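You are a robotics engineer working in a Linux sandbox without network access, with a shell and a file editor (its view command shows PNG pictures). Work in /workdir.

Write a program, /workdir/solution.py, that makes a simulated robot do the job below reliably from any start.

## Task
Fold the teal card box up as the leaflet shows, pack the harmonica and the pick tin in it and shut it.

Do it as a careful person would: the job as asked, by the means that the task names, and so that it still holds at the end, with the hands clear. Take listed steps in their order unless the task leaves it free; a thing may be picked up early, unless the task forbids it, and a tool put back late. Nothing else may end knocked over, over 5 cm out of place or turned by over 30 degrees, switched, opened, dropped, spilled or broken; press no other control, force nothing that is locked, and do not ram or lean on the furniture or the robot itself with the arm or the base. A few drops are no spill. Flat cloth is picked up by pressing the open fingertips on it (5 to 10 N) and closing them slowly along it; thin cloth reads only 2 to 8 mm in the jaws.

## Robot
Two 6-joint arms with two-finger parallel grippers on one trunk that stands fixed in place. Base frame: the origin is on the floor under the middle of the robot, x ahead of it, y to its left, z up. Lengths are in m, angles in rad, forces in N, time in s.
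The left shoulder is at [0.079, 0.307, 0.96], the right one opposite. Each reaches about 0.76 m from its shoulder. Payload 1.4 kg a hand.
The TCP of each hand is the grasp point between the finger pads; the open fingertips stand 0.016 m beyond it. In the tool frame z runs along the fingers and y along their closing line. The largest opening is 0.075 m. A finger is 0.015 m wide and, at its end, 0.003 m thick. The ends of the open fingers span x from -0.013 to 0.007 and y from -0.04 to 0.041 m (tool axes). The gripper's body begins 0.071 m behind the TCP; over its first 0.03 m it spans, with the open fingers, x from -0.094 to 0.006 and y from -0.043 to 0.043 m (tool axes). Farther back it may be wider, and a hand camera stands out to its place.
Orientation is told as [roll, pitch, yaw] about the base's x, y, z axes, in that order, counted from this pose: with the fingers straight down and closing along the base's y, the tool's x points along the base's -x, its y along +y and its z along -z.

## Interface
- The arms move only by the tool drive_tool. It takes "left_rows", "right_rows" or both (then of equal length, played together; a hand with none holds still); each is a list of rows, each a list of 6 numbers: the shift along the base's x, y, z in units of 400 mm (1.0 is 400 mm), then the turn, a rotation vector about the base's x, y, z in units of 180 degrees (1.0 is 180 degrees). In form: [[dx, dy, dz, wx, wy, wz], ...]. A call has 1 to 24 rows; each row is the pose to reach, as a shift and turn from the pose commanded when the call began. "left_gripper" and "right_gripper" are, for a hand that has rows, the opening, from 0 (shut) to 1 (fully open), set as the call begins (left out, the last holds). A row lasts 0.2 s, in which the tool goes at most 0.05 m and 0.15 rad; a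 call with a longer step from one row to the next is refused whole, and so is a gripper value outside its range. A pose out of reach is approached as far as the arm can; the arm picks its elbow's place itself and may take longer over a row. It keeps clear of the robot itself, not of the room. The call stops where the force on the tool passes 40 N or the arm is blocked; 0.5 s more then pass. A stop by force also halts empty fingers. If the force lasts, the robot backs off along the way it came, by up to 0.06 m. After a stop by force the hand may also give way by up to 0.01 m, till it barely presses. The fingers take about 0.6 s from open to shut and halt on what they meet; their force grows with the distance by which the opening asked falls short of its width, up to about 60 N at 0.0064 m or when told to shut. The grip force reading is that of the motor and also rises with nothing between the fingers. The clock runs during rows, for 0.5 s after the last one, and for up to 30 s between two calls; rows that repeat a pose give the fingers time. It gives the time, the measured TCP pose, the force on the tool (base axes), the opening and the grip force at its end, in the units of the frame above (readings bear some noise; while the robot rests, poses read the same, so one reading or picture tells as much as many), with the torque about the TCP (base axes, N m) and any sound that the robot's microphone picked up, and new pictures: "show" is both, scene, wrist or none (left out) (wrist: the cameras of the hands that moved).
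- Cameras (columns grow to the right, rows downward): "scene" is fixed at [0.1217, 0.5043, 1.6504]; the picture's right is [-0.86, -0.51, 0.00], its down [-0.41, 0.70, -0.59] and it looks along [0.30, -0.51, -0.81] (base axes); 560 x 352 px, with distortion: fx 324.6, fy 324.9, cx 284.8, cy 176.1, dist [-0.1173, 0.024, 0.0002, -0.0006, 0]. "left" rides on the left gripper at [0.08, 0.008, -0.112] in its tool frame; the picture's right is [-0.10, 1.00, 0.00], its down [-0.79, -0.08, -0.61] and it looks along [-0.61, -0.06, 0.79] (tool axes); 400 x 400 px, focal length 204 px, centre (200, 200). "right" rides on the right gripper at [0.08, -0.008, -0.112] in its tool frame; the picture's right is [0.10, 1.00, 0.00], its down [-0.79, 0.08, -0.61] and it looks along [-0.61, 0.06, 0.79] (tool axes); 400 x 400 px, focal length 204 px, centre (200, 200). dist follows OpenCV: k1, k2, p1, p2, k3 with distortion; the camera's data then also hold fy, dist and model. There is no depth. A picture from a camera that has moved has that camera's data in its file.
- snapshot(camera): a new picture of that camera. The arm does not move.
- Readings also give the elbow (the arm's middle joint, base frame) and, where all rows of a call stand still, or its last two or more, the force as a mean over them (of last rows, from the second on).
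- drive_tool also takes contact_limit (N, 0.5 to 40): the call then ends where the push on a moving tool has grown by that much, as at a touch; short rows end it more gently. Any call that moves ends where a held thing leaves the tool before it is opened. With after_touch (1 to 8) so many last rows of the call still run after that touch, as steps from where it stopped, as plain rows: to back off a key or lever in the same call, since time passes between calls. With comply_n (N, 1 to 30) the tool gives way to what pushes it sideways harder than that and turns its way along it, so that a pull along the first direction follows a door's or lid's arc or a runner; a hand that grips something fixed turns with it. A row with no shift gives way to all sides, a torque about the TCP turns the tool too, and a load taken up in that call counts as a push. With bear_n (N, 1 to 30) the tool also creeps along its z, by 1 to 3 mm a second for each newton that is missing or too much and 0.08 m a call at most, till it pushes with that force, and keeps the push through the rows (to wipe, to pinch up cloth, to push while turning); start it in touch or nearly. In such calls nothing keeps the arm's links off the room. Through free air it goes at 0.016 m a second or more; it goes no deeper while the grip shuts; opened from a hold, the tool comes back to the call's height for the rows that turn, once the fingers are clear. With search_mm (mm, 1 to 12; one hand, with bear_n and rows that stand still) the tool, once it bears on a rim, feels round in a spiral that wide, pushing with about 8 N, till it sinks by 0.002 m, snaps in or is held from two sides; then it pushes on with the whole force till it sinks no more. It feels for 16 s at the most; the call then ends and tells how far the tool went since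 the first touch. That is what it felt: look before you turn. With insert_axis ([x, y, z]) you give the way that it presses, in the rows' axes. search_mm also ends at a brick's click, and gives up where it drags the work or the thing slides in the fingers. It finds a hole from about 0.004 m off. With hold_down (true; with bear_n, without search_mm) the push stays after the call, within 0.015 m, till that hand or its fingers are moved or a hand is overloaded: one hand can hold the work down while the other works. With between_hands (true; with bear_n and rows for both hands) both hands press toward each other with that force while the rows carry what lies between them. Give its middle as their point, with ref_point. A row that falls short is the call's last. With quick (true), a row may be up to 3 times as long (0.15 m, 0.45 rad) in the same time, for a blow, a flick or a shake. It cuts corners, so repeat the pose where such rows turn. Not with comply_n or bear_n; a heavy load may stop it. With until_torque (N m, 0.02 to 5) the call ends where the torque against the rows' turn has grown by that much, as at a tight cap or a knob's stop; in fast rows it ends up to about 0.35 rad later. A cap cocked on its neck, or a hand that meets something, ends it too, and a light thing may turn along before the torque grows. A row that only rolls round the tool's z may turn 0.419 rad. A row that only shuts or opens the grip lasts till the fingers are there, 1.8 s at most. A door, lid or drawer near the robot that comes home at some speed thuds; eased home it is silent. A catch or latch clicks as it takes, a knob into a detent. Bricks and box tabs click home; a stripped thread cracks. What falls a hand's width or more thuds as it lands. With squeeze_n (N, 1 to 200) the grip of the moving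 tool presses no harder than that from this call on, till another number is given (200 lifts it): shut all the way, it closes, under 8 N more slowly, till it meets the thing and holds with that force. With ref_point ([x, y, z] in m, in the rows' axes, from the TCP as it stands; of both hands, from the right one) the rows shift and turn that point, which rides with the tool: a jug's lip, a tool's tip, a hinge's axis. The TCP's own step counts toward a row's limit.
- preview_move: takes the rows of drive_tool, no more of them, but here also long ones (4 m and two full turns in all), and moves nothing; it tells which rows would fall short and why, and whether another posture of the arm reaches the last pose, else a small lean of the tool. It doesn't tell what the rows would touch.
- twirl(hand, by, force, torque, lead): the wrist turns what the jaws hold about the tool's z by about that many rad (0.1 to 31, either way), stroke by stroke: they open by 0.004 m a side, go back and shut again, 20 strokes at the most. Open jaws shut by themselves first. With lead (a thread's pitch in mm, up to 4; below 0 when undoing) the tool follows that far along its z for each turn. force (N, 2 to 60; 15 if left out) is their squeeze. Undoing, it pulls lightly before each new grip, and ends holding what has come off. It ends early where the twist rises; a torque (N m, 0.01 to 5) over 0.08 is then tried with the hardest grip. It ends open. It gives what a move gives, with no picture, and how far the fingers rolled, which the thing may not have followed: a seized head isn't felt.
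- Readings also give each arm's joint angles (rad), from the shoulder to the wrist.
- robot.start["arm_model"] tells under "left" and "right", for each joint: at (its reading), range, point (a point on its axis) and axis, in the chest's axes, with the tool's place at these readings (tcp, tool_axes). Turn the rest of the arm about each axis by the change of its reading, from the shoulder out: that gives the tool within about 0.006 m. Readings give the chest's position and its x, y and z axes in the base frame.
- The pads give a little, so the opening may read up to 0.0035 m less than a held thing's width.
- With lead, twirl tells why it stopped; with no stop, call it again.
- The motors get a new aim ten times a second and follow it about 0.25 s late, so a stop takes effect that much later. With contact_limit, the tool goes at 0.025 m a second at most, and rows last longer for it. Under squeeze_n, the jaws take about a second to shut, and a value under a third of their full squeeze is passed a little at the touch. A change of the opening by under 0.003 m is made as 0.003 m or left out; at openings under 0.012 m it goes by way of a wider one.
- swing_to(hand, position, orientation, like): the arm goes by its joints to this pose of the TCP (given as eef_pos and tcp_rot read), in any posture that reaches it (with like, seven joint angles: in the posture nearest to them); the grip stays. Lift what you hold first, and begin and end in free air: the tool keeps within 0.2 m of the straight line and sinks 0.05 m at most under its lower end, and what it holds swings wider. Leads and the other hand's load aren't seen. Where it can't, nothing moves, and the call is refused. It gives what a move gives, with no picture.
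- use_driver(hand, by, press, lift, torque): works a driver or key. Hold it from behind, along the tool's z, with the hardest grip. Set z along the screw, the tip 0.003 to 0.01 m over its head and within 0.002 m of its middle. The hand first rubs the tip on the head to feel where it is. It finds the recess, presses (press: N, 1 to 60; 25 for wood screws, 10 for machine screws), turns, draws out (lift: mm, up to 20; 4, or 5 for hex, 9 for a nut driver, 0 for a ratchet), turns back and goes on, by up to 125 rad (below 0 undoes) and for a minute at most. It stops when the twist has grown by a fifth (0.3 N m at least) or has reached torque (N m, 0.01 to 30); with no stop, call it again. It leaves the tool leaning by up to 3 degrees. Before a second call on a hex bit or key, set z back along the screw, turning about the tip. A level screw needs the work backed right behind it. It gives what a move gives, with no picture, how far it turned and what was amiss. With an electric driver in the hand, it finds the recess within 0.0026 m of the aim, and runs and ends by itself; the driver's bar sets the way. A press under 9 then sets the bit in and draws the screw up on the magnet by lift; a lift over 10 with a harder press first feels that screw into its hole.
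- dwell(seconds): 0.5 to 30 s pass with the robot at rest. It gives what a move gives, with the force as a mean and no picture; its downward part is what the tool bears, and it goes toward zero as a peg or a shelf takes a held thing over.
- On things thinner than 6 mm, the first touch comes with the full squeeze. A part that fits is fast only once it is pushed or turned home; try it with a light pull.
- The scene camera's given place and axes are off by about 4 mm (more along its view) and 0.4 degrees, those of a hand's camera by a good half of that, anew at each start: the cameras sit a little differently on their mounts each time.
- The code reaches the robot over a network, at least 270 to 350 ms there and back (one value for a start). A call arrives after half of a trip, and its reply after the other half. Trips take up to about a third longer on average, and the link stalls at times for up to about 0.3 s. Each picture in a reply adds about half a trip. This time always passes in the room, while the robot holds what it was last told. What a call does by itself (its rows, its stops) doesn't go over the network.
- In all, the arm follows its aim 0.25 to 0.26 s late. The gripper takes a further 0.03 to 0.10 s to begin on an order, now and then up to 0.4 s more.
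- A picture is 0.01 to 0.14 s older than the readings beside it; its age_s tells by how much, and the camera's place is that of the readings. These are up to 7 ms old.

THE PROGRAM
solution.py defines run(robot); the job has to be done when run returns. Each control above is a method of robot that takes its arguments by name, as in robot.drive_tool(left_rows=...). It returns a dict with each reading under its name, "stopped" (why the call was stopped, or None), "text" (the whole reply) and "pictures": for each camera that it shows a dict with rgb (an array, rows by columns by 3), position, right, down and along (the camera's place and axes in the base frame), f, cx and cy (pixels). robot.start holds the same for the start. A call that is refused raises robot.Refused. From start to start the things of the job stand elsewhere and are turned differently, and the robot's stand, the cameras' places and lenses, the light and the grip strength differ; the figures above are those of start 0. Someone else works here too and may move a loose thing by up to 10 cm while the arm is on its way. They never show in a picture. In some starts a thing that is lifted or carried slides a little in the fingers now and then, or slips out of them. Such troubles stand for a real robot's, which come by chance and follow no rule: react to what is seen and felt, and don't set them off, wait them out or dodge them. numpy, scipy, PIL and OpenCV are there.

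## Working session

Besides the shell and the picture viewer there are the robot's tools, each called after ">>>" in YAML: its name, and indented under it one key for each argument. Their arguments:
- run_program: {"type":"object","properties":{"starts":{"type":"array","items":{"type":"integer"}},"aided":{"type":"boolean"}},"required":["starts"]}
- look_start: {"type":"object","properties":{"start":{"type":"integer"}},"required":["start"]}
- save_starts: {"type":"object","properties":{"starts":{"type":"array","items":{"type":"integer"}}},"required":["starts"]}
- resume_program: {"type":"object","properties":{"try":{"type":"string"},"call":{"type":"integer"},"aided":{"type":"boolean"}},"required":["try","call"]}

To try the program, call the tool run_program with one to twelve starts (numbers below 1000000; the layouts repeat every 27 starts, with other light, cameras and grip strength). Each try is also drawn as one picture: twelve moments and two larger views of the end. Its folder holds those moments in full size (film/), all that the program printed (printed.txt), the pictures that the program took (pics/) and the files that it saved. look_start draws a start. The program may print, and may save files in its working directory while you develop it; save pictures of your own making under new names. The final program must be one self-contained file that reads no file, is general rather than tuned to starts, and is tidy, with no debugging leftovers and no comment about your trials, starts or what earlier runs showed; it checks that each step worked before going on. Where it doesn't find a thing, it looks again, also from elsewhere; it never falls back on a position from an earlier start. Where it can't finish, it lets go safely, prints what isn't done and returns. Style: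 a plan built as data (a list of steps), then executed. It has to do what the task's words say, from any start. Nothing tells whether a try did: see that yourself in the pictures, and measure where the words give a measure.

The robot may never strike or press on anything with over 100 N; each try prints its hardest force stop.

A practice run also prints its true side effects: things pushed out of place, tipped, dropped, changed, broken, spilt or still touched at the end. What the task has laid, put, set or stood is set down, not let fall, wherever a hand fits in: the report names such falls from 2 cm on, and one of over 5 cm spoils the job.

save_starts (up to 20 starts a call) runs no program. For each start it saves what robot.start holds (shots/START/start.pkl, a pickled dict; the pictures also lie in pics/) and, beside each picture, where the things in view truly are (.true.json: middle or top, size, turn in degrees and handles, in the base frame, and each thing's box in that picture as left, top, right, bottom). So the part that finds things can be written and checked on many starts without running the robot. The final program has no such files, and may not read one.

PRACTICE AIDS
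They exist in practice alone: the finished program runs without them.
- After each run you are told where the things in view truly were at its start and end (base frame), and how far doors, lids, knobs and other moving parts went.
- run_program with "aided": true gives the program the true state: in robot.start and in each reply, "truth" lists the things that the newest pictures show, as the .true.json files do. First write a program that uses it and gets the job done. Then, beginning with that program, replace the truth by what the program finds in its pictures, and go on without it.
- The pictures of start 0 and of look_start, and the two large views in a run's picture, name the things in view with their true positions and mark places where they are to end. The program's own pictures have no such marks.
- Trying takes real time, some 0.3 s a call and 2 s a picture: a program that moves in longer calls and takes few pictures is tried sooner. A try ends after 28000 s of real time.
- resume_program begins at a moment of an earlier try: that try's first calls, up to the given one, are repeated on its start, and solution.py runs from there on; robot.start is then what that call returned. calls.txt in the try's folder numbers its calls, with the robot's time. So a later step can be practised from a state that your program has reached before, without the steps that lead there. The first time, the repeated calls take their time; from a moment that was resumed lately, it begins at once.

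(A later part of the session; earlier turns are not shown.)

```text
truly, at the end (base frame, m): teal card box wall top middle [0.386, -0.078, 0.799], turned to 84.9 degrees (shut 90.0, open 0.0); teal card box front wall middle [0.386, -0.081, 0.775], turned to 89.4 degrees (shut 90.0, open 0.0); teal card box inner wall middle [0.386, -0.074, 0.776], turned to 94.2 degrees (shut 90.0, open 0.0); teal card box lid flap middle [0.386, -0.07, 0.777], turned to 85.8 degrees (shut 90.0, open 0.0); teal card box lid middle [0.387, -0.017, 0.797], turned to 93.9 degrees (shut 90.0, open 0.0); teal card box back wall middle [0.388, 0.033, 0.775], turned to 87.4 degrees (shut 90.0, open 0.0); teal card box right side middle [0.473, -0.026, 0.775], turned to 89.4 degrees (shut 90.0, open 0.0); teal card box left side middle [0.3, -0.023, 0.775], turned to 89.4 degrees (shut 90.0, open 0.0); orange t-shirt middle [0.635, 0.319, 0.784], its own corners (two of the hem, then the upper outer ends) [[0.714, 0.323, 0.751], [0.644, 0.311, 0.751], [0.581, 0.414, 0.751], [0.688, 0.257, 0.751]], the middle of its top edge [0.554, 0.331, 0.76], 17% lying open; box leaflet middle [0.754, -0.181, 0.883], turned -104.0 degrees
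truly, parts that move: teal card box left front ear turns from 90 (shut) to 0 (open) degrees: -0 at the start, -24.7 to 148.6 on the way, 89.6 at the end; teal card box left side turns from 90 (shut) to 0 (open) degrees: -0 at the start, -0 to 145.1 on the way, 89.4 at the end; teal card box wall top turns from 90 (shut) to 0 (open) degrees: -0 at the start, -0.2 to 90.9 on the way, 84.9 at the end; teal card box inner wall turns from 90 (shut) to 0 (open) degrees: -0 at the start, -0 to 110.7 on the way, 94.2 at the end; teal card box front wall turns from 90 (shut) to 0 (open) degrees: -0 at the start, -0.1 to 92 on the way, 89.4 at the end; teal card box left back ear turns from 90 (shut) to 0 (open) degrees: 0 at the start, -24.7 to 149.9 on the way, 89.4 at the end; teal card box back wall turns from 90 (shut) to 0 (open) degrees: -0 at the start, -0.5 to 90.5 on the way, 87.4 at the end; teal card box left lid wing turns from 90 (shut) to 0 (open) degrees: 0 at the start, 0 to 172 on the way, 92.9 at the end
The box is folded, packed and shut.

start 334: the program ran to its end; ended at 669 s after 310 calls; force stops 1, the hardest at 40 N; side effects: none; picture: runs/126_start334/film.png
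truly, at the start (base frame, m): teal card box middle [0.359, 0.052, 0.751], turned -68.0 degrees; harmonica middle [0.432, 0.291, 0.76], turned -129.0 degrees; teal card box inside top [0.361, 0.053, 0.753], turned -68.0 degrees; pick tin middle [0.408, -0.26, 0.759], turned -81.0 degrees; teal card box right front ear middle [0.325, -0.081, 0.751], turned to -0.0 degrees (shut 90.0, open 0.0); teal card box right side middle [0.401, -0.05, 0.751], turned to -0.0 degrees (shut 90.0, open 0.0); teal card box front wall middle [0.285, 0.021, 0.751], turned to -0.0 degrees (shut 90.0, open 0.0); teal card box wall top middle [0.26, 0.011, 0.751], turned to -0.0 degrees (shut 90.0, open 0.0); teal card box inner wall middle [0.236, 0.001, 0.751], turned to -0.0 degrees (shut 90.0, open 0.0); teal card box right back ear middle [0.475, -0.019, 0.751], turned to 0.0 degrees (shut 90.0, open 0.0); teal card box back wall middle [0.433, 0.083, 0.751], turned to -0.0 degrees (shut 90.0, open 0.0); teal card box left front ear middle [0.241, 0.122, 0.751], turned to -0.0 degrees (shut 90.0, open 0.0); teal card box left side middle [0.317, 0.154, 0.751], turned to -0.0 degrees (shut 90.0, open 0.0); teal card box right lid wing middle [0.543, 0.021, 0.751], turned to 0.0 degrees (shut 90.0, open 0.0); teal card box lid middle [0.503, 0.111, 0.751], turned to -0.0 degrees (shut 90.0, open 0.0); teal card box left back ear middle [0.391, 0.184, 0.751], turned to 0.0 degrees (shut 90.0, open 0.0)
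truly, at the end (base frame, m): teal card box inside top [0.369, -0.021, 0.753], turned 0.0 degrees; teal card box wall top middle [0.369, -0.076, 0.799], turned to 86.1 degrees (shut 90.0, open 0.0); teal card box front wall middle [0.369, -0.079, 0.775], turned to 89.4 degrees (shut 90.0, open 0.0); teal card box lid flap middle [0.369, -0.068, 0.777], turned to 85.8 degrees (shut 90.0, open 0.0); teal card box inner wall middle [0.369, -0.072, 0.776], turned to 93.0 degrees (shut 90.0, open 0.0); teal card box lid middle [0.369, -0.015, 0.797], turned to 93.9 degrees (shut 90.0, open 0.0); teal card box back wall middle [0.37, 0.035, 0.775], turned to 87.4 degrees (shut 90.0, open 0.0); teal card box right side middle [0.456, -0.023, 0.775], turned to 89.4 degrees (shut 90.0, open 0.0); teal card box left lid wing middle [0.288, -0.017, 0.78], turned to 93.2 degrees (shut 90.0, open 0.0); teal card box left side middle [0.283, -0.022, 0.775], turned to 89.4 degrees (shut 90.0, open 0.0); box leaflet middle [0.774, 0.021, 0.883], turned -90.0 degrees; orange t-shirt middle [0.634, 0.369, 0.784], its own corners (two of the hem, then the upper outer ends) [[0.714, 0.374, 0.751], [0.643, 0.361, 0.751], [0.581, 0.464, 0.751], [0.688, 0.308, 0.751]], the middle of its top edge [0.554, 0.381, 0.76], 17% lying open; red plug middle [0.512, -0.441, 0.757], turned 90.0 degrees; red plug middle [0.512, -0.483, 0.757], turned 90.0 degrees
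truly, parts that move: teal card box right front ear turns from 90 (shut) to 0 (open) degrees: -0 at the start, -20 to 148.6 on the way, 89.6 at the end; teal card box right side turns from 90 (shut) to 0 (open) degrees: -0 at the start, -0 to 143.3 on the way, 89.4 at the end; teal card box front wall turns from 90 (shut) to 0 (open) degrees: -0 at the start, -0 to 92.1 on the way, 89.4 at the end; teal card box wall top turns from 90 (shut) to 0 (open) degrees: -0 at the start, -0 to 94.4 on the way, 86.1 at the end; teal card box inner wall turns from 90 (shut) to 0 (open) degrees: -0 at the start, -0 to 109.3 on the way, 93 at the end; teal card box right back ear turns from 90 (shut) to 0 (open) degrees: 0 at the start, -20 to 148.1 on the way, 89.4 at the end; teal card box back wall turns from 90 (shut) to 0 (open) degrees: -0 at the start, -0.2 to 90.5 on the way, 87.4 at the end; teal card box left front ear turns from 90 (shut) to 0 (open) degrees: -0 at the start, -24.2 to 148.5 on the way, 89.6 at the end
The box is folded, packed and shut.

start 336: the program ran to its end; ended at 634 s after 300 calls; force stops 0; side effects: none; picture: runs/126_start336/film.png
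truly, at the start (base frame, m): teal card box middle [0.479, 0.043, 0.751], turned -84.0 degrees; harmonica middle [0.532, 0.288, 0.76], turned 143.0 degrees; teal card box inside top [0.481, 0.043, 0.753], turned -84.0 degrees; pick tin middle [0.534, -0.269, 0.759], turned -92.0 degrees; teal card box right front ear middle [0.408, -0.075, 0.751], turned to -0.0 degrees (shut 90.0, open 0.0); teal card box inner wall middle [0.346, 0.03, 0.751], turned to -0.0 degrees (shut 90.0, open 0.0); teal card box wall top middle [0.373, 0.032, 0.751], turned to -0.0 degrees (shut 90.0, open 0.0); teal card box front wall middle [0.399, 0.035, 0.751], turned to -0.0 degrees (shut 90.0, open 0.0); teal card box right side middle [0.49, -0.067, 0.751], turned to -0.0 degrees (shut 90.0, open 0.0); teal card box right back ear middle [0.57, -0.058, 0.751], turned to 0.0 degrees (shut 90.0, open 0.0); teal card box left front ear middle [0.386, 0.144, 0.751], turned to -0.0 degrees (shut 90.0, open 0.0); teal card box back wall middle [0.559, 0.051, 0.751], turned to -0.0 degrees (shut 90.0, open 0.0); teal card box left side middle [0.468, 0.153, 0.751], turned to -0.0 degrees (shut 90.0, open 0.0); teal card box right lid wing middle [0.646, -0.039, 0.751], turned to 0.0 degrees (shut 90.0, open 0.0); teal card box left back ear middle [0.547, 0.161, 0.751], turned to 0.0 degrees (shut 90.0, open 0.0); teal card box lid middle [0.634, 0.059, 0.751], turned to -0.0 degrees (shut 90.0, open 0.0)
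truly, at the end (base frame, m): teal card box wall top middle [0.393, -0.075, 0.799], turned to 88.4 degrees (shut 90.0, open 0.0); teal card box front wall middle [0.393, -0.078, 0.775], turned to 89.4 degrees (shut 90.0, open 0.0); teal card box inner wall middle [0.393, -0.071, 0.776], turned to 90.7 degrees (shut 90.0, open 0.0); teal card box lid flap middle [0.393, -0.067, 0.775], turned to 84.7 degrees (shut 90.0, open 0.0); teal card box lid middle [0.393, -0.015, 0.796], turned to 94.9 degrees (shut 90.0, open 0.0); teal card box back wall middle [0.393, 0.036, 0.775], turned to 87.5 degrees (shut 90.0, open 0.0); teal card box right side middle [0.48, -0.021, 0.775], turned to 89.6 degrees (shut 90.0, open 0.0); teal card box left side middle [0.306, -0.022, 0.775], turned to 89.8 degrees (shut 90.0, open 0.0); orange t-shirt middle [0.735, 0.369, 0.784], its own corners (two of the hem, then the upper outer ends) [[0.814, 0.373, 0.751], [0.744, 0.361, 0.751], [0.681, 0.464, 0.751], [0.788, 0.307, 0.751]], the middle of its top edge [0.654, 0.381, 0.76], 17% lying open
truly, parts that move: teal card box right front ear turns from 90 (shut) to 0 (open) degrees: -0 at the start, -23.5 to 148.3 on the way, 89.6 at the end; teal card box inner wall turns from 90 (shut) to 0 (open) degrees: -0 at the start, -0.1 to 108 on the way, 90.7 at the end; teal card box wall top turns from 90 (shut) to 0 (open) degrees: -0 at the start, -0.1 to 98.4 on the way, 88.4 at the end; teal card box front wall turns from 90 (shut) to 0 (open) degrees: -0 at the start, -0 to 92.3 on the way, 89.4 at the end; teal card box right side turns from 90 (shut) to 0 (open) degrees: -0 at the start, -0 to 144.6 on the way, 89.6 at the end; teal card box right back ear turns from 90 (shut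) to 0 (open) degrees: 0 at the start, -23.4 to 147.5 on the way, 89.4 at the end; teal card box left front ear turns from 90 (shut) to 0 (open) degrees: -0 at the start, -19.6 to 148.2 on the way, 89.6 at the end; teal card box back wall turns from 90 (shut) to 0 (open) degrees: -0 at the start, -0.2 to 90.5 on the way, 87.5 at the end
The box is folded, packed and shut.

start 338: the program ran to its end; ended at 643 s after 310 calls; force stops 1, the hardest at 40 N; side effects: none; picture: runs/126_start338/film.png
truly, at the start (base frame, m): teal card box middle [0.443, -0.025, 0.751], turned -62.0 degrees; harmonica middle [0.379, 0.299, 0.76], turned 38.0 degrees; teal card box inside top [0.444, -0.024, 0.753], turned -62.0 degrees; pick tin middle [0.388, -0.229, 0.759], turned -90.0 degrees; teal card box left front ear middle [0.318, 0.034, 0.751], turned to -0.0 degrees (shut 90.0, open 0.0); teal card box left side middle [0.391, 0.072, 0.751], turned to -0.0 degrees (shut 90.0, open 0.0); teal card box left back ear middle [0.462, 0.109, 0.751], turned to 0.0 degrees (shut 90.0, open 0.0); teal card box front wall middle [0.372, -0.063, 0.751], turned to -0.0 degrees (shut 90.0, open 0.0); teal card box wall top middle [0.348, -0.075, 0.751], turned to -0.0 degrees (shut 90.0, open 0.0); teal card box inner wall middle [0.325, -0.088, 0.751], turned to -0.0 degrees (shut 90.0, open 0.0); teal card box left lid wing middle [0.536, 0.136, 0.751], turned to 0.0 degrees (shut 90.0, open 0.0); teal card box back wall middle [0.514, 0.012, 0.751], turned to -0.0 degrees (shut 90.0, open 0.0); green plug middle [0.512, -0.474, 0.757], turned 90.0 degrees; red plug middle [0.512, -0.433, 0.757], turned 90.0 degrees; green plug middle [0.512,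 -0.516, 0.757], turned 90.0 degrees; red plug middle [0.512, -0.391, 0.757], turned 90.0 degrees
truly, at the end (base frame, m): teal card box wall top middle [0.378, -0.088, 0.799], turned to 86.6 degrees (shut 90.0, open 0.0); teal card box front wall middle [0.378, -0.091, 0.775], turned to 89.4 degrees (shut 90.0, open 0.0); teal card box lid flap middle [0.377, -0.08, 0.777], turned to 85.7 degrees (shut 90.0, open 0.0); teal card box inner wall middle [0.378, -0.084, 0.776], turned to 92.6 degrees (shut 90.0, open 0.0); teal card box lid middle [0.376, -0.027, 0.797], turned to 93.9 degrees (shut 90.0, open 0.0); teal card box back wall middle [0.375, 0.023, 0.775], turned to 87.4 degrees (shut 90.0, open 0.0); teal card box right side middle [0.463, -0.032, 0.775], turned to 89.4 degrees (shut 90.0, open 0.0); teal card box left side middle [0.29, -0.037, 0.775], turned to 89.4 degrees (shut 90.0, open 0.0); box leaflet middle [0.819, 0.004, 0.883], turned -86.0 degrees; orange t-shirt middle [0.635, 0.419, 0.784], its own corners (two of the hem, then the upper outer ends) [[0.714, 0.423, 0.751], [0.644, 0.411, 0.751], [0.581, 0.514, 0.751], [0.688, 0.357, 0.751]], the middle of its top edge [0.554, 0.431, 0.76], 17% lying open; red patch lead middle [0.641, -0.412, 0.753]
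truly, parts that move: teal card box left front ear turns from 90 (shut) to 0 (open) degrees: -0 at the start, -27.9 to 149.1 on the way, 89.6 at the end; teal card box left side turns from 90 (shut) to 0 (open) degrees: -0 at the start, -0 to 146.8 on the way, 89.4 at the end; teal card box left back ear turns from 90 (shut) to 0 (open) degrees: 0 at the start, -27.9 to 149.2 on the way, 89.4 at the end; teal card box front wall turns from 90 (shut) to 0 (open) degrees: -0 at the start, -0 to 91.5 on the way, 89.4 at the end; teal card box wall top turns from 90 (shut) to 0 (open) degrees: -0 at the start, -0.1 to 96.2 on the way, 86.6 at the end; teal card box inner wall turns from 90 (shut) to 0 (open) degrees: -0 at the start, -0 to 108.9 on the way, 92.6 at the end; teal card box left lid wing turns from 90 (shut) to 0 (open) degrees: 0 at the start, 0 to 172 on the way, 92.5 at the end; teal card box back wall turns from 90 (shut) to 0 (open) degrees: -0 at the start, -1.2 to 90.5 on the way, 87.4 at the end
The box is folded, packed and shut.

start 340: the program ran to its end; ended at 637 s after 300 calls; force stops 1, the hardest at 40 N; side effects: none; picture: runs/126_start340/film.png
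truly, at the start (base frame, m): teal card box middle [0.442, -0.027, 0.751], turned -10.0 degrees; harmonica middle [0.465, 0.302, 0.76], turned 9.0 degrees; teal card box inside top [0.442, -0.025, 0.753], turned -10.0 degrees; pick tin middle [0.485, -0.234, 0.759], turned -88.0 degrees; teal card box left back ear middle [0.348, 0.071, 0.751], turned to 0.0 degrees (shut 90.0, open 0.0); teal card box left lid wing middle [0.372, 0.146, 0.751], turned to 0.0 degrees (shut 90.0, open 0.0); teal card box left side middle [0.334, -0.008, 0.751], turned to -0.0 degrees (shut 90.0, open 0.0); teal card box back wall middle [0.456, 0.052, 0.751], turned to -0.0 degrees (shut 90.0, open 0.0); teal card box lid middle [0.469, 0.126, 0.751], turned to -0.0 degrees (shut 90.0, open 0.0); teal card box lid flap middle [0.481, 0.196, 0.751], turned to 0.0 degrees (shut 90.0, open 0.0); teal card box left front ear middle [0.32, -0.089, 0.751], turned to -0.0 degrees (shut 90.0, open 0.0); teal card box front wall middle [0.428, -0.106, 0.751], turned to -0.0 degrees (shut 90.0, open 0.0); teal card box right lid wing middle [0.567, 0.112, 0.751], turned to 0.0 degrees (shut 90.0, open 0.0); teal card box right back ear middle [0.564, 0.033, 0.751], turned to 0.0 degrees (shut 90.0, open 0.0); teal card box wall top middle [0.424, -0.132, 0.751], turned to -0.0 degrees (shut 90.0, open 0.0); teal card box right side middle [0.551, -0.046, 0.751], turned to -0.0 degrees (shut 90.0, open 0.0)
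truly, at the end (base frame, m): teal card box wall top middle [0.384, -0.08, 0.799], turned to 87.4 degrees (shut 90.0, open 0.0); teal card box front wall middle [0.384, -0.084, 0.775], turned to 89.4 degrees (shut 90.0, open 0.0); teal card box lid flap middle [0.384, -0.072, 0.777], turned to 85.8 degrees (shut 90.0, open 0.0); teal card box inner wall middle [0.384, -0.077, 0.776], turned to 91.8 degrees (shut 90.0, open 0.0); teal card box lid middle [0.384, -0.02, 0.797], turned to 93.9 degrees (shut 90.0, open 0.0); teal card box back wall middle [0.384, 0.031, 0.775], turned to 87.4 degrees (shut 90.0, open 0.0); teal card box right side middle [0.471, -0.026, 0.775], turned to 89.4 degrees (shut 90.0, open 0.0); teal card box left side middle [0.297, -0.027, 0.775], turned to 89.4 degrees (shut 90.0, open 0.0); box leaflet middle [0.862, 0.051, 0.883], turned -101.0 degrees; orange t-shirt middle [0.685, 0.419, 0.784], its own corners (two of the hem, then the upper outer ends) [[0.764, 0.423, 0.751], [0.694, 0.411, 0.751], [0.631, 0.514, 0.751], [0.738, 0.357, 0.751]], the middle of its top edge [0.604, 0.431, 0.76], 17% lying open
truly, parts that move: teal card box left back ear turns from 90 (shut) to 0 (open) degrees: 0 at the start, -24.2 to 150.7 on the way, 89.4 at the end; teal card box left lid wing turns from 90 (shut) to 0 (open) degrees: 0 at the start, -0.2 to 172 on the way, 92.6 at the end; teal card box left side turns from 90 (shut) to 0 (open) degrees: -0 at the start, -0 to 144.9 on the way, 89.4 at the end; teal card box back wall turns from 90 (shut) to 0 (open) degrees: -0 at the start, -0.7 to 90.5 on the way, 87.4 at the end; teal card box lid turns from 90 (shut) to 0 (open) degrees: -0 at the start, -0.4 to 93.9 on the way, 93.9 at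 the end; teal card box lid flap turns from 90 (shut) to 0 (open) degrees: 0 at the start, 0 to 113.4 on the way, 85.8 at the end; teal card box left front ear turns from 90 (shut) to 0 (open) degrees: -0 at the start, -24.2 to 147.9 on the way, 89.6 at the end; teal card box front wall turns from 90 (shut) to 0 (open) degrees: -0 at the start, -0 to 92.2 on the way, 89.4 at the end
The box is folded, packed and shut.

start 343: the program ran to its end; ended at 664 s after 308 calls; force stops 0; side effects: none; picture: runs/126_start343/film.png
truly, at the start (base frame, m): teal card box middle [0.467, -0.079, 0.751], turned -60.0 degrees; harmonica middle [0.425, 0.218, 0.76], turned 114.0 degrees; teal card box inside top [0.468, -0.078, 0.753], turned -60.0 degrees; pick tin middle [0.457, -0.28, 0.759], turned -85.0 degrees; teal card box left front ear middle [0.34, -0.025, 0.751], turned to -0.0 degrees (shut 90.0, open 0.0); teal card box left side middle [0.411, 0.017, 0.751], turned to -0.0 degrees (shut 90.0, open 0.0); teal card box left back ear middle [0.48, 0.056, 0.751], turned to 0.0 degrees (shut 90.0, open 0.0); teal card box wall top middle [0.374, -0.133, 0.751], turned to -0.0 degrees (shut 90.0, open 0.0); teal card box front wall middle [0.397, -0.119, 0.751], turned to -0.0 degrees (shut 90.0, open 0.0); teal card box inner wall middle [0.351, -0.146, 0.751], turned to -0.0 degrees (shut 90.0, open 0.0); teal card box left lid wing middle [0.553, 0.086, 0.751], turned to 0.0 degrees (shut 90.0, open 0.0); teal card box back wall middle [0.536, -0.038, 0.751], turned to -0.0 degrees (shut 90.0, open 0.0); teal card box right front ear middle [0.451, -0.215, 0.751], turned to -0.0 degrees (shut 90.0, open 0.0); teal card box lid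 middle [0.601, -0.001, 0.751], turned to -0.0 degrees (shut 90.0, open 0.0); red plug middle [0.562, -0.483, 0.757], turned 90.0 degrees; green plug middle [0.562, -0.524, 0.757], turned 90.0 degrees
truly, at the end (base frame, m): teal card box wall top middle [0.384, -0.078, 0.799], turned to 87.2 degrees (shut 90.0, open 0.0); teal card box front wall middle [0.384, -0.081, 0.775], turned to 89.4 degrees (shut 90.0, open 0.0); teal card box inner wall middle [0.384, -0.074, 0.776], turned to 91.9 degrees (shut 90.0, open 0.0); teal card box lid flap middle [0.384, -0.069, 0.777], turned to 85.7 degrees (shut 90.0, open 0.0); teal card box lid middle [0.385, -0.017, 0.797], turned to 93.9 degrees (shut 90.0, open 0.0); teal card box back wall middle [0.385, 0.033, 0.775], turned to 87.4 degrees (shut 90.0, open 0.0); teal card box right side middle [0.471, -0.025, 0.775], turned to 89.5 degrees (shut 90.0, open 0.0); teal card box left side middle [0.298, -0.023, 0.775], turned to 89.5 degrees (shut 90.0, open 0.0); box leaflet middle [0.807, -0.042, 0.883], turned -94.0 degrees; orange t-shirt middle [0.685, 0.369, 0.784], its own corners (two of the hem, then the upper outer ends) [[0.764, 0.373, 0.751], [0.694, 0.361, 0.751], [0.631, 0.464, 0.751], [0.738, 0.307, 0.751]], the middle of its top edge [0.604, 0.381, 0.76], 17% lying open
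truly, parts that move: teal card box left front ear turns from 90 (shut) to 0 (open) degrees: -0 at the start, -26.9 to 148.7 on the way, 89.6 at the end; teal card box left side turns from 90 (shut) to 0 (open) degrees: -0 at the start, -0 to 145.9 on the way, 89.5 at the end; teal card box left back ear turns from 90 (shut) to 0 (open) degrees: 0 at the start, -26.9 to 149.7 on the way, 89.4 at the end; teal card box wall top turns from 90 (shut) to 0 (open) degrees: -0 at the start, -0 to 97.4 on the way, 87.2 at the end; teal card box front wall turns from 90 (shut) to 0 (open) degrees: -0 at the start, -0 to 91.8 on the way, 89.4 at the end; teal card box inner wall turns from 90 (shut) to 0 (open) degrees: -0 at the start, -0 to 109.3 on the way, 91.9 at the end; teal card box left lid wing turns from 90 (shut) to 0 (open) degrees: 0 at the start, -0.1 to 172 on the way, 92.6 at the end; teal card box back wall turns from 90 (shut) to 0 (open) degrees: -0 at the start, -0.2 to 90.5 on the way, 87.4 at the end
The box is folded, packed and shut.

start 345: the program ran to its end; ended at 702 s after 331 calls; force stops 2, the hardest at 40 N; side effects: none; picture: runs/126_start345/film.png
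truly, at the start (base frame, m): teal card box middle [0.447, 0.012, 0.751], turned 129.0 degrees; harmonica middle [0.423, 0.273, 0.76], turned 93.0 degrees; teal card box inside top [0.445, 0.011, 0.753], turned 129.0 degrees; pick tin middle [0.436, -0.249, 0.759], turned -126.0 degrees; teal card box lid flap middle [0.271, -0.13, 0.751], turned to 0.0 degrees (shut 90.0, open 0.0); teal card box lid middle [0.326, -0.086, 0.751], turned to -0.0 degrees (shut 90.0, open 0.0); teal card box left lid wing middle [0.386, -0.164, 0.751], turned to 0.0 degrees (shut 90.0, open 0.0); teal card box back wall middle [0.384, -0.039, 0.751], turned to -0.0 degrees (shut 90.0, open 0.0); teal card box right lid wing middle [0.262, -0.011, 0.751], turned to 0.0 degrees (shut 90.0, open 0.0); teal card box left back ear middle [0.454, -0.124, 0.751], turned to 0.0 degrees (shut 90.0, open 0.0); teal card box right back ear middle [0.316, 0.047, 0.751], turned to 0.0 degrees (shut 90.0, open 0.0); teal card box left side middle [0.516, -0.074, 0.751], turned to -0.0 degrees (shut 90.0, open 0.0); teal card box right side middle [0.377, 0.097, 0.751], turned to -0.0 degrees (shut 90.0, open 0.0); teal card box front wall middle [0.509, 0.062, 0.751], turned to -0.0 degrees (shut 90.0, open 0.0); teal card box left front ear middle [0.58, -0.022, 0.751], turned to -0.0 degrees (shut 90.0, open 0.0); teal card box wall top middle [0.53, 0.079, 0.751], turned to -0.0 degrees (shut 90.0, open 0.0)
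truly, at the end (base frame, m): teal card box wall top middle [0.39, -0.073, 0.799], turned to 87.9 degrees (shut 90.0, open 0.0); teal card box front wall middle [0.39, -0.076, 0.775], turned to 89.4 degrees (shut 90.0, open 0.0); teal card box inner wall middle [0.39, -0.069, 0.776], turned to 91.3 degrees (shut 90.0, open 0.0); teal card box lid flap middle [0.39, -0.065, 0.776], turned to 85.3 degrees (shut 90.0, open 0.0); teal card box lid middle [0.39, -0.012, 0.797], turned to 94.3 degrees (shut 90.0, open 0.0); teal card box back wall middle [0.39, 0.038, 0.775], turned to 87.4 degrees (shut 90.0, open 0.0); teal card box right side middle [0.476, -0.019, 0.775], turned to 89.6 degrees (shut 90.0, open 0.0); teal card box left side middle [0.303, -0.02, 0.775], turned to 89.5 degrees (shut 90.0, open 0.0); box leaflet middle [0.756, -0.071, 0.883], turned -105.0 degrees; orange t-shirt middle [0.635, 0.369, 0.784], its own corners (two of the hem, then the upper outer ends) [[0.714, 0.373, 0.751], [0.644, 0.361, 0.751], [0.581, 0.464, 0.751], [0.688, 0.307, 0.751]], the middle of its top edge [0.554, 0.381, 0.76], 17% lying open; red plug middle [0.512, -0.441, 0.757], turned 90.0 degrees; red plug middle [0.512, -0.483, 0.757], turned 90.0 degrees
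truly, parts that move: teal card box lid flap turns from 90 (shut) to 0 (open) degrees: 0 at the start, 0 to 115.2 on the way, 85.3 at the end; teal card box lid turns from 90 (shut) to 0 (open) degrees: -0 at the start, -0.3 to 94.3 on the way, 94.3 at the end; teal card box left lid wing turns from 90 (shut) to 0 (open) degrees: 0 at the start, 0 to 172 on the way, 93 at the end; teal card box back wall turns from 90 (shut) to 0 (open) degrees: -0 at the start, -0.8 to 90.5 on the way, 87.4 at the end; teal card box right lid wing turns from 90 (shut) to 0 (open) degrees: 0 at the start, -0.1 to 172 on the way, 93.2 at the end; teal card box left back ear turns from 90 (shut) to 0 (open) degrees: 0 at the start, -20.3 to 149.4 on the way, 89.4 at the end; teal card box right back ear turns from 90 (shut) to 0 (open) degrees: 0 at the start, -24.2 to 151.5 on the way, 89.4 at the end; teal card box left side turns from 90 (shut) to 0 (open) degrees: -0 at the start, -0 to 143.4 on the way, 89.5 at the end
The box is folded, packed and shut.

start 348: the program ran to its end; ended at 651 s after 311 calls; force stops 0; side effects: none; picture: runs/126_start348/film.png
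truly, at the start (base frame, m): teal card box middle [0.477, -0.08, 0.751], turned -2.0 degrees; harmonica middle [0.427, 0.28, 0.76], turned -36.0 degrees; teal card box inside top [0.477, -0.078, 0.753], turned -2.0 degrees; pick tin middle [0.435, -0.279, 0.759], turned -88.0 degrees; teal card box left front ear middle [0.364, -0.158, 0.751], turned to -0.0 degrees (shut 90.0, open 0.0); teal card box left lid wing middle [0.384, 0.081, 0.751], turned to 0.0 degrees (shut 90.0, open 0.0); teal card box left side middle [0.367, -0.076, 0.751], turned to -0.0 degrees (shut 90.0, open 0.0); teal card box left back ear middle [0.37, 0.004, 0.751], turned to 0.0 degrees (shut 90.0, open 0.0); teal card box wall top middle [0.473, -0.187, 0.751], turned to -0.0 degrees (shut 90.0, open 0.0); teal card box inner wall middle [0.472, -0.213, 0.751], turned to -0.0 degrees (shut 90.0, open 0.0); teal card box front wall middle [0.474, -0.16, 0.751], turned to -0.0 degrees (shut 90.0, open 0.0); teal card box lid middle [0.483, 0.075, 0.751], turned to -0.0 degrees (shut 90.0, open 0.0); teal card box lid flap middle [0.485, 0.146, 0.751], turned to 0.0 degrees (shut 90.0, open 0.0); teal card box back wall middle [0.48, 0.0, 0.751], turned to -0.0 degrees (shut 90.0, open 0.0); teal card box right front ear middle [0.584, -0.166, 0.751], turned to -0.0 degrees (shut 90.0, open 0.0); teal card box right side middle [0.587, -0.084, 0.751], turned to -0.0 degrees (shut 90.0, open 0.0)
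truly, at the end (base frame, m): teal card box wall top middle [0.384, -0.086, 0.799], turned to 85.6 degrees (shut 90.0, open 0.0); teal card box front wall middle [0.384, -0.089, 0.775], turned to 89.4 degrees (shut 90.0, open 0.0); teal card box inner wall middle [0.384, -0.082, 0.776], turned to 93.5 degrees (shut 90.0, open 0.0); teal card box lid flap middle [0.384, -0.078, 0.777], turned to 85.8 degrees (shut 90.0, open 0.0); teal card box lid middle [0.385, -0.025, 0.797], turned to 93.9 degrees (shut 90.0, open 0.0); teal card box back wall middle [0.385, 0.025, 0.775], turned to 87.4 degrees (shut 90.0, open 0.0); teal card box right side middle [0.471, -0.034, 0.775], turned to 89.4 degrees (shut 90.0, open 0.0); teal card box left side middle [0.298, -0.031, 0.775], turned to 89.4 degrees (shut 90.0, open 0.0); orange t-shirt middle [0.685, 0.369, 0.784], its own corners (two of the hem, then the upper outer ends) [[0.764, 0.373, 0.751], [0.694, 0.361, 0.751], [0.631, 0.464, 0.751], [0.738, 0.307, 0.751]], the middle of its top edge [0.604, 0.381, 0.76], 17% lying open; box leaflet middle [0.818, -0.119, 0.883], turned -99.0 degrees; red plug middle [0.562, -0.483, 0.757], turned 90.0 degrees
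truly, parts that move: teal card box left front ear turns from 90 (shut) to 0 (open) degrees: -0 at the start, -24.3 to 148.5 on the way, 89.6 at the end; teal card box left lid wing turns from 90 (shut) to 0 (open) degrees: 0 at the start, -0.1 to 172 on the way, 92.9 at the end; teal card box left side turns from 90 (shut) to 0 (open) degrees: -0 at the start, -0.1 to 144.9 on the way, 89.4 at the end; teal card box left back ear turns from 90 (shut) to 0 (open) degrees: 0 at the start, -24.3 to 150.2 on the way, 89.4 at the end; teal card box wall top turns from 90 (shut) to 0 (open) degrees: -0 at the start, -0 to 88.7 on the way, 85.6 at the end; teal card box inner wall turns from 90 (shut) to 0 (open) degrees: -0 at the start, -0 to 110.9 on the way, 93.5 at the end; teal card box front wall turns from 90 (shut) to 0 (open) degrees: -0 at the start, -0.1 to 92.1 on the way, 89.4 at the end; teal card box lid turns from 90 (shut) to 0 (open) degrees: -0 at the start, -0.2 to 93.9 on the way, 93.9 at the end
The box is folded, packed and shut.

start 350: the program ran to its end; ended at 675 s after 315 calls; force stops 0; side effects: none; picture: runs/126_start350/film.png
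truly, at the start (base frame, m): teal card box middle [0.406, -0.078, 0.751], turned -110.0 degrees; harmonica middle [0.462, 0.17, 0.76], turned 80.0 degrees; teal card box inside top [0.407, -0.079, 0.753], turned -110.0 degrees; pick tin middle [0.482, -0.313, 0.759], turned -58.0 degrees; red plug middle [0.562, -0.491, 0.757], turned 90.0 degrees; red plug middle [0.562, -0.533, 0.757], turned 90.0 degrees; green plug middle [0.562, -0.574, 0.757], turned 90.0 degrees; teal card box right side middle [0.368, -0.182, 0.751], turned to -0.0 degrees (shut 90.0, open 0.0); teal card box right front ear middle [0.291, -0.154, 0.751], turned to -0.0 degrees (shut 90.0, open 0.0); teal card box right back ear middle [0.443, -0.209, 0.751], turned to 0.0 degrees (shut 90.0, open 0.0); teal card box left front ear middle [0.365, 0.053, 0.751], turned to -0.0 degrees (shut 90.0, open 0.0); orange t-shirt middle [0.685, 0.319, 0.784], its own corners (two of the hem, then the upper outer ends) [[0.764, 0.323, 0.751], [0.694, 0.311, 0.751], [0.631, 0.414, 0.751], [0.738, 0.257, 0.751]], the middle of its top edge [0.604, 0.331, 0.76], 17% lying open
truly, at the end (base frame, m): teal card box middle [0.39, -0.033, 0.751], turned -2.0 degrees; teal card box wall top middle [0.389, -0.086, 0.799], turned to 86.2 degrees (shut 90.0, open 0.0); teal card box front wall middle [0.389, -0.09, 0.775], turned to 89.4 degrees (shut 90.0, open 0.0); teal card box inner wall middle [0.389, -0.083, 0.776], turned to 92.9 degrees (shut 90.0, open 0.0); teal card box lid flap middle [0.389, -0.078, 0.777], turned to 85.7 degrees (shut 90.0, open 0.0); teal card box lid middle [0.391, -0.026, 0.797], turned to 94.0 degrees (shut 90.0, open 0.0); teal card box back wall middle [0.392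, 0.025, 0.775], turned to 87.4 degrees (shut 90.0, open 0.0); teal card box right side middle [0.477, -0.036, 0.775], turned to 89.5 degrees (shut 90.0, open 0.0); teal card box left side middle [0.304, -0.03, 0.775], turned to 89.5 degrees (shut 90.0, open 0.0); box leaflet middle [0.815, 0.022, 0.883], turned -89.0 degrees; orange t-shirt middle [0.685, 0.319, 0.784], its own corners (two of the hem, then the upper outer ends) [[0.764, 0.323, 0.751], [0.694, 0.311, 0.751], [0.631, 0.414, 0.751], [0.738, 0.257, 0.751]], the middle of its top edge [0.604, 0.331, 0.76], 17% lying open
truly, parts that move: teal card box right side turns from 90 (shut) to 0 (open) degrees: -0 at the start, -0.1 to 143.7 on the way, 89.5 at the end; teal card box right front ear turns from 90 (shut) to 0 (open) degrees: -0 at the start, -21.1 to 148.5 on the way, 89.6 at the end; teal card box right back ear turns from 90 (shut) to 0 (open) degrees: 0 at the start, -21.1 to 150.3 on the way, 89.4 at the end; teal card box left front ear turns from 90 (shut) to 0 (open) degrees: -0 at the start, -26.3 to 149.1 on the way, 89.6 at the end; teal card box left side turns from 90 (shut) to 0 (open) degrees: -0 at the start, -0 to 145.6 on the way, 89.5 at the end; teal card box left back ear turns from 90 (shut) to 0 (open) degrees: 0 at the start, -26.3 to 149.5 on the way, 89.4 at the end; teal card box front wall turns from 90 (shut) to 0 (open) degrees: -0 at the start, -0 to 91.7 on the way, 89.4 at the end; teal card box wall top turns from 90 (shut) to 0 (open) degrees: -0 at the start, -0 to 88.5 on the way, 86.2 at the end
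clear the harmonica away: stopped in row 14 (left hand): the held thing left the tool; the commanded pose is now the measured one
The box is folded, packed and shut.
```

```bash
cd /workdir; cat v/fin.py; python3 v/fin.py 126
```

```text
import glob,cv2,numpy as np,sys
rows=[]
for d in sorted(glob.glob(f'/workdir/runs/{sys.argv[1]}_*')):
    L=sorted(glob.glob(d+'/pics/*left.png')); ims=[]
    for f in (L[-3],L[-1]) if len(sys.argv)<3 else (L[-2],L[-1]):
        im=cv2.imread(f)[:230,50:380]; im=cv2.resize(im,(264,184)); ims.append(im)
    cv2.putText(ims[0],d[-3:],(3,16),0,.6,(0,255,255),2); rows.append(np.hstack(ims))
while len(rows)%3: rows.append(rows[0]*0)
cv2.imwrite('/workdir/v/m.png',np.vstack([np.hstack(rows[i:i+3]) for i in range(0,len(rows),3)]))
```

View /workdir/v/m.png

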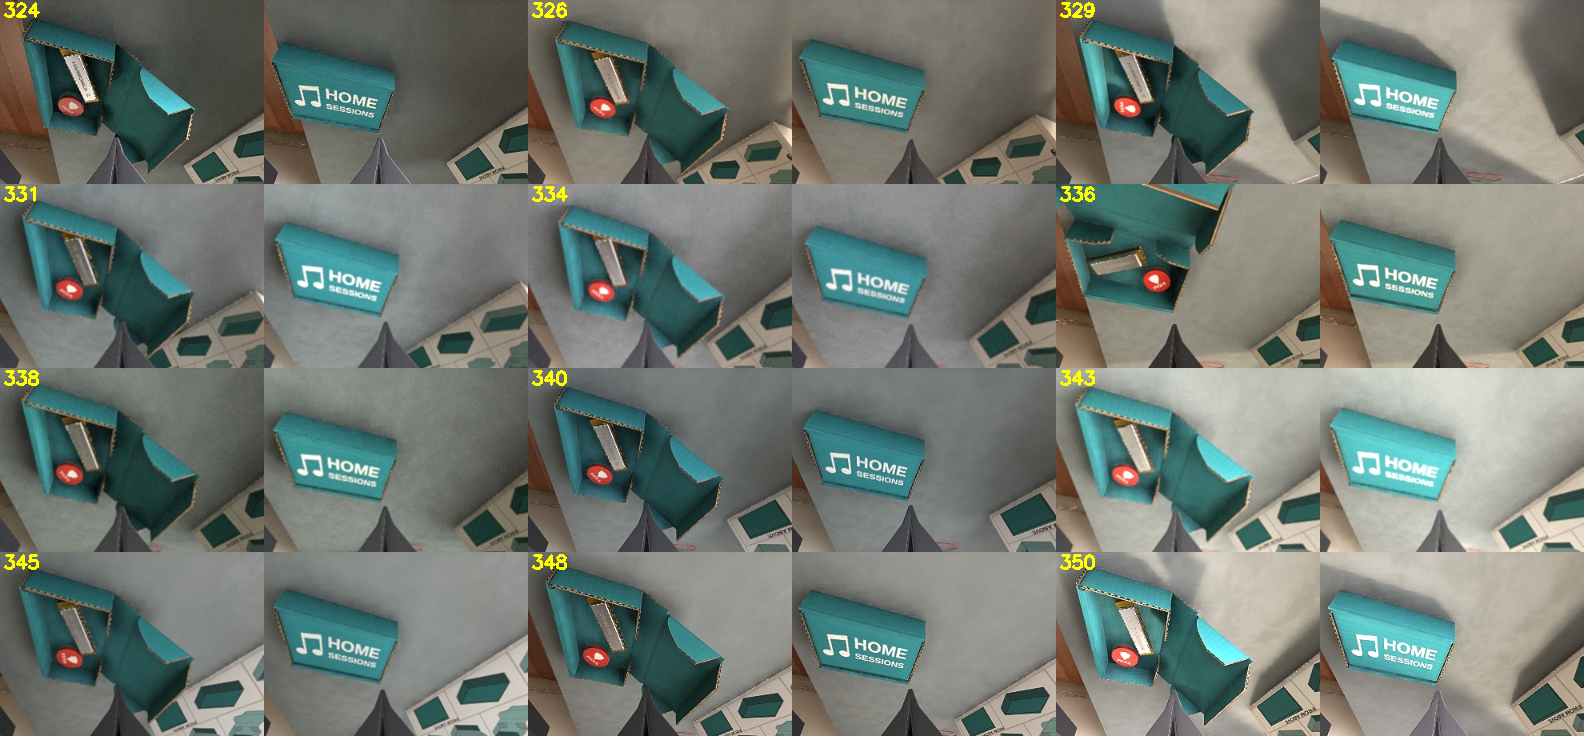

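```bash
cd /workdir; for s in 334 338 340 345; do echo == $s; awk 'NF>4' runs/126_start$s/calls.txt; done; head -3 runs/126_start334/calls.txt; grep -h -i "force\b.*stop\|stopped" runs/1[01]*/log.txt | cut -c1-220 | tail -30
```

```text
== 334
== 338
== 340
== 345
1 1.6 s swing_to
2 2.8 s swing_to
3 4.7 s drive_tool
PRINT pack the harmonica: stopped in row 9 (left hand): the held thing left the tool; the commanded pose is now the measured one
#172 366s r 26,-42,14 aim 21,-38,13 f 0,0,-4 w19.7 |  stopped in row 3 (right hand): the held thing left the tool; the commanded pose is now the measured one
#188 406s r 28,-41,10 aim 21,-38,13 f 0,0,-4 w21.0 |  stopped in row 3 (right hand): the held thing left the tool; the commanded pose is now the measured one
#121 227s l -72,-87,21 aim -71,-22,22 f 0,0,0 w2.6 |  stopped in row 4 (right hand): the force on the tool passed its limit at 40 N (the readings are from after the stop); the commanded pose is now the measured one
#204 445s r 40,-38,8 aim 21,-23,23 f 0,0,-6 w37.4 |  stopped in row 2 (right hand): the held thing left the tool; the commanded pose is now the measured one
#200 427s r 27,-42,11 aim 21,-38,13 f 0,0,-4 w19.0 |  stopped in row 3 (right hand): the held thing left the tool; the commanded pose is now the measured one
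#179 387s r 23,-35,13 aim 21,-38,13 f 0,0,-4 w21.0 |  stopped in row 3 (right hand): the held thing left the tool; the commanded pose is now the measured one
#207 441s r 24,-42,13 aim 21,-38,13 f 0,0,-4 w19.4 |  stopped in row 3 (right hand): the held thing left the tool; the commanded pose is now the measured one
#54 96s l -261,52,16 aim -292,100,15 f 0,0,0 w0.0 |  stopped in row 4 (left hand): the held thing left the tool; the commanded pose is now the measured one
PRINT clear the harmonica away: stopped in row 4 (left hand): the held thing left the tool; the commanded pose is now the measured one
#143 270s l -61,-82,23 aim -71,-22,22 f 0,0,0 w5.5 |  stopped in row 6 (right hand): the force on the tool passed its limit at 40 N (the readings are from after the stop); the commanded pose is now the measured one
#205 425s r 36,-39,5 aim 21,-29,17 f 0,0,-5 w30.0 |  stopped in row 2 (right hand): the held thing left the tool; the commanded pose is now the measured one
#166 355s r 26,-42,7 aim 21,-38,13 f 0,0,-4 w19.2 |  stopped in row 3 (right hand): the held thing left the tool; the commanded pose is now the measured one
#167 362s r 25,-40,11 aim 21,-38,13 f 0,0,-4 w21.2 |  stopped in row 3 (right hand): the held thing left the tool; the commanded pose is now the measured one
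#179 370s r 22,-39,17 aim 21,-38,13 f 0,0,-4 w20.3 |  stopped in row 3 (right hand): the held thing left the tool; the commanded pose is now the measured one
#186 413s r 33,-38,6 aim 21,-29,17 f 0,0,-5 w21.0 |  stopped in row 2 (right hand): the held thing left the tool; the commanded pose is now the measured one
#139 264s l -71,82,19 aim -70,22,22 f 0,0,0 w6.0 |  stopped in row 8 (right hand): the force on the tool passed its limit at 40 N (the readings are from after the stop); the commanded pose is now the measured one
#166 362s r 32,-42,6 aim 21,-29,17 f 0,0,-5 w31.0 |  stopped in row 2 (right hand): the held thing left the tool; the commanded pose is now the measured one
#168 366s r 31,-48,6 aim 21,-38,13 f 0,0,-4 w21.1 |  stopped in row 3 (right hand): the held thing left the tool; the commanded pose is now the measured one
#195 401s r 24,-39,10 aim 21,-38,13 f 0,0,-4 w21.0 |  stopped in row 3 (right hand): the held thing left the tool; the commanded pose is now the measured one
#269 559s l -376,192,57 aim -23,13,64 f 0,0,0 w0.0 |  stopped in row 4 (left hand): the held thing left the tool; the commanded pose is now the measured one
PRINT pack the harmonica: stopped in row 4 (left hand): the held thing left the tool; the commanded pose is now the measured one
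#126 238s l -78,-90,25 aim -75,-87,22 f 0,0,0 w5.3 |  stopped in row 2 (right hand): the force on the tool passed its limit at 40 N (the readings are from after the stop); the commanded pose is now the measured one
#192 402s r 27,-42,7 aim 21,-38,13 f 0,0,-4 w21.3 |  stopped in row 3 (right hand): the held thing left the tool; the commanded pose is now the measured one
#179 385s r 22,-38,11 aim 21,-38,13 f 0,0,-4 w20.8 |  stopped in row 3 (right hand): the held thing left the tool; the commanded pose is now the measured one
#186 390s r 23,-39,14 aim 21,-38,13 f 0,0,-4 w19.8 |  stopped in row 3 (right hand): the held thing left the tool; the commanded pose is now the measured one
#123 244s l -70,82,22 aim -71,22,22 f 0,0,0 w5.0 |  stopped in row 6 (right hand): the force on the tool passed its limit at 40 N (the readings are from after the stop); the commanded pose is now the measured one
#207 428s r 24,-39,11 aim 21,-38,13 f 0,0,-4 w21.2 |  stopped in row 3 (right hand): the held thing left the tool; the commanded pose is now the measured one
#166 343s r 26,-38,12 aim 21,-38,13 f 0,0,-4 w21.0 |  stopped in row 3 (right hand): the held thing left the tool; the commanded pose is now the measured one
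#181 381s r 25,-40,13 aim 21,-38,13 f 0,0,-4 w19.6 |  stopped in row 3 (right hand): the held thing left the tool; the commanded pose is now the measured one
```

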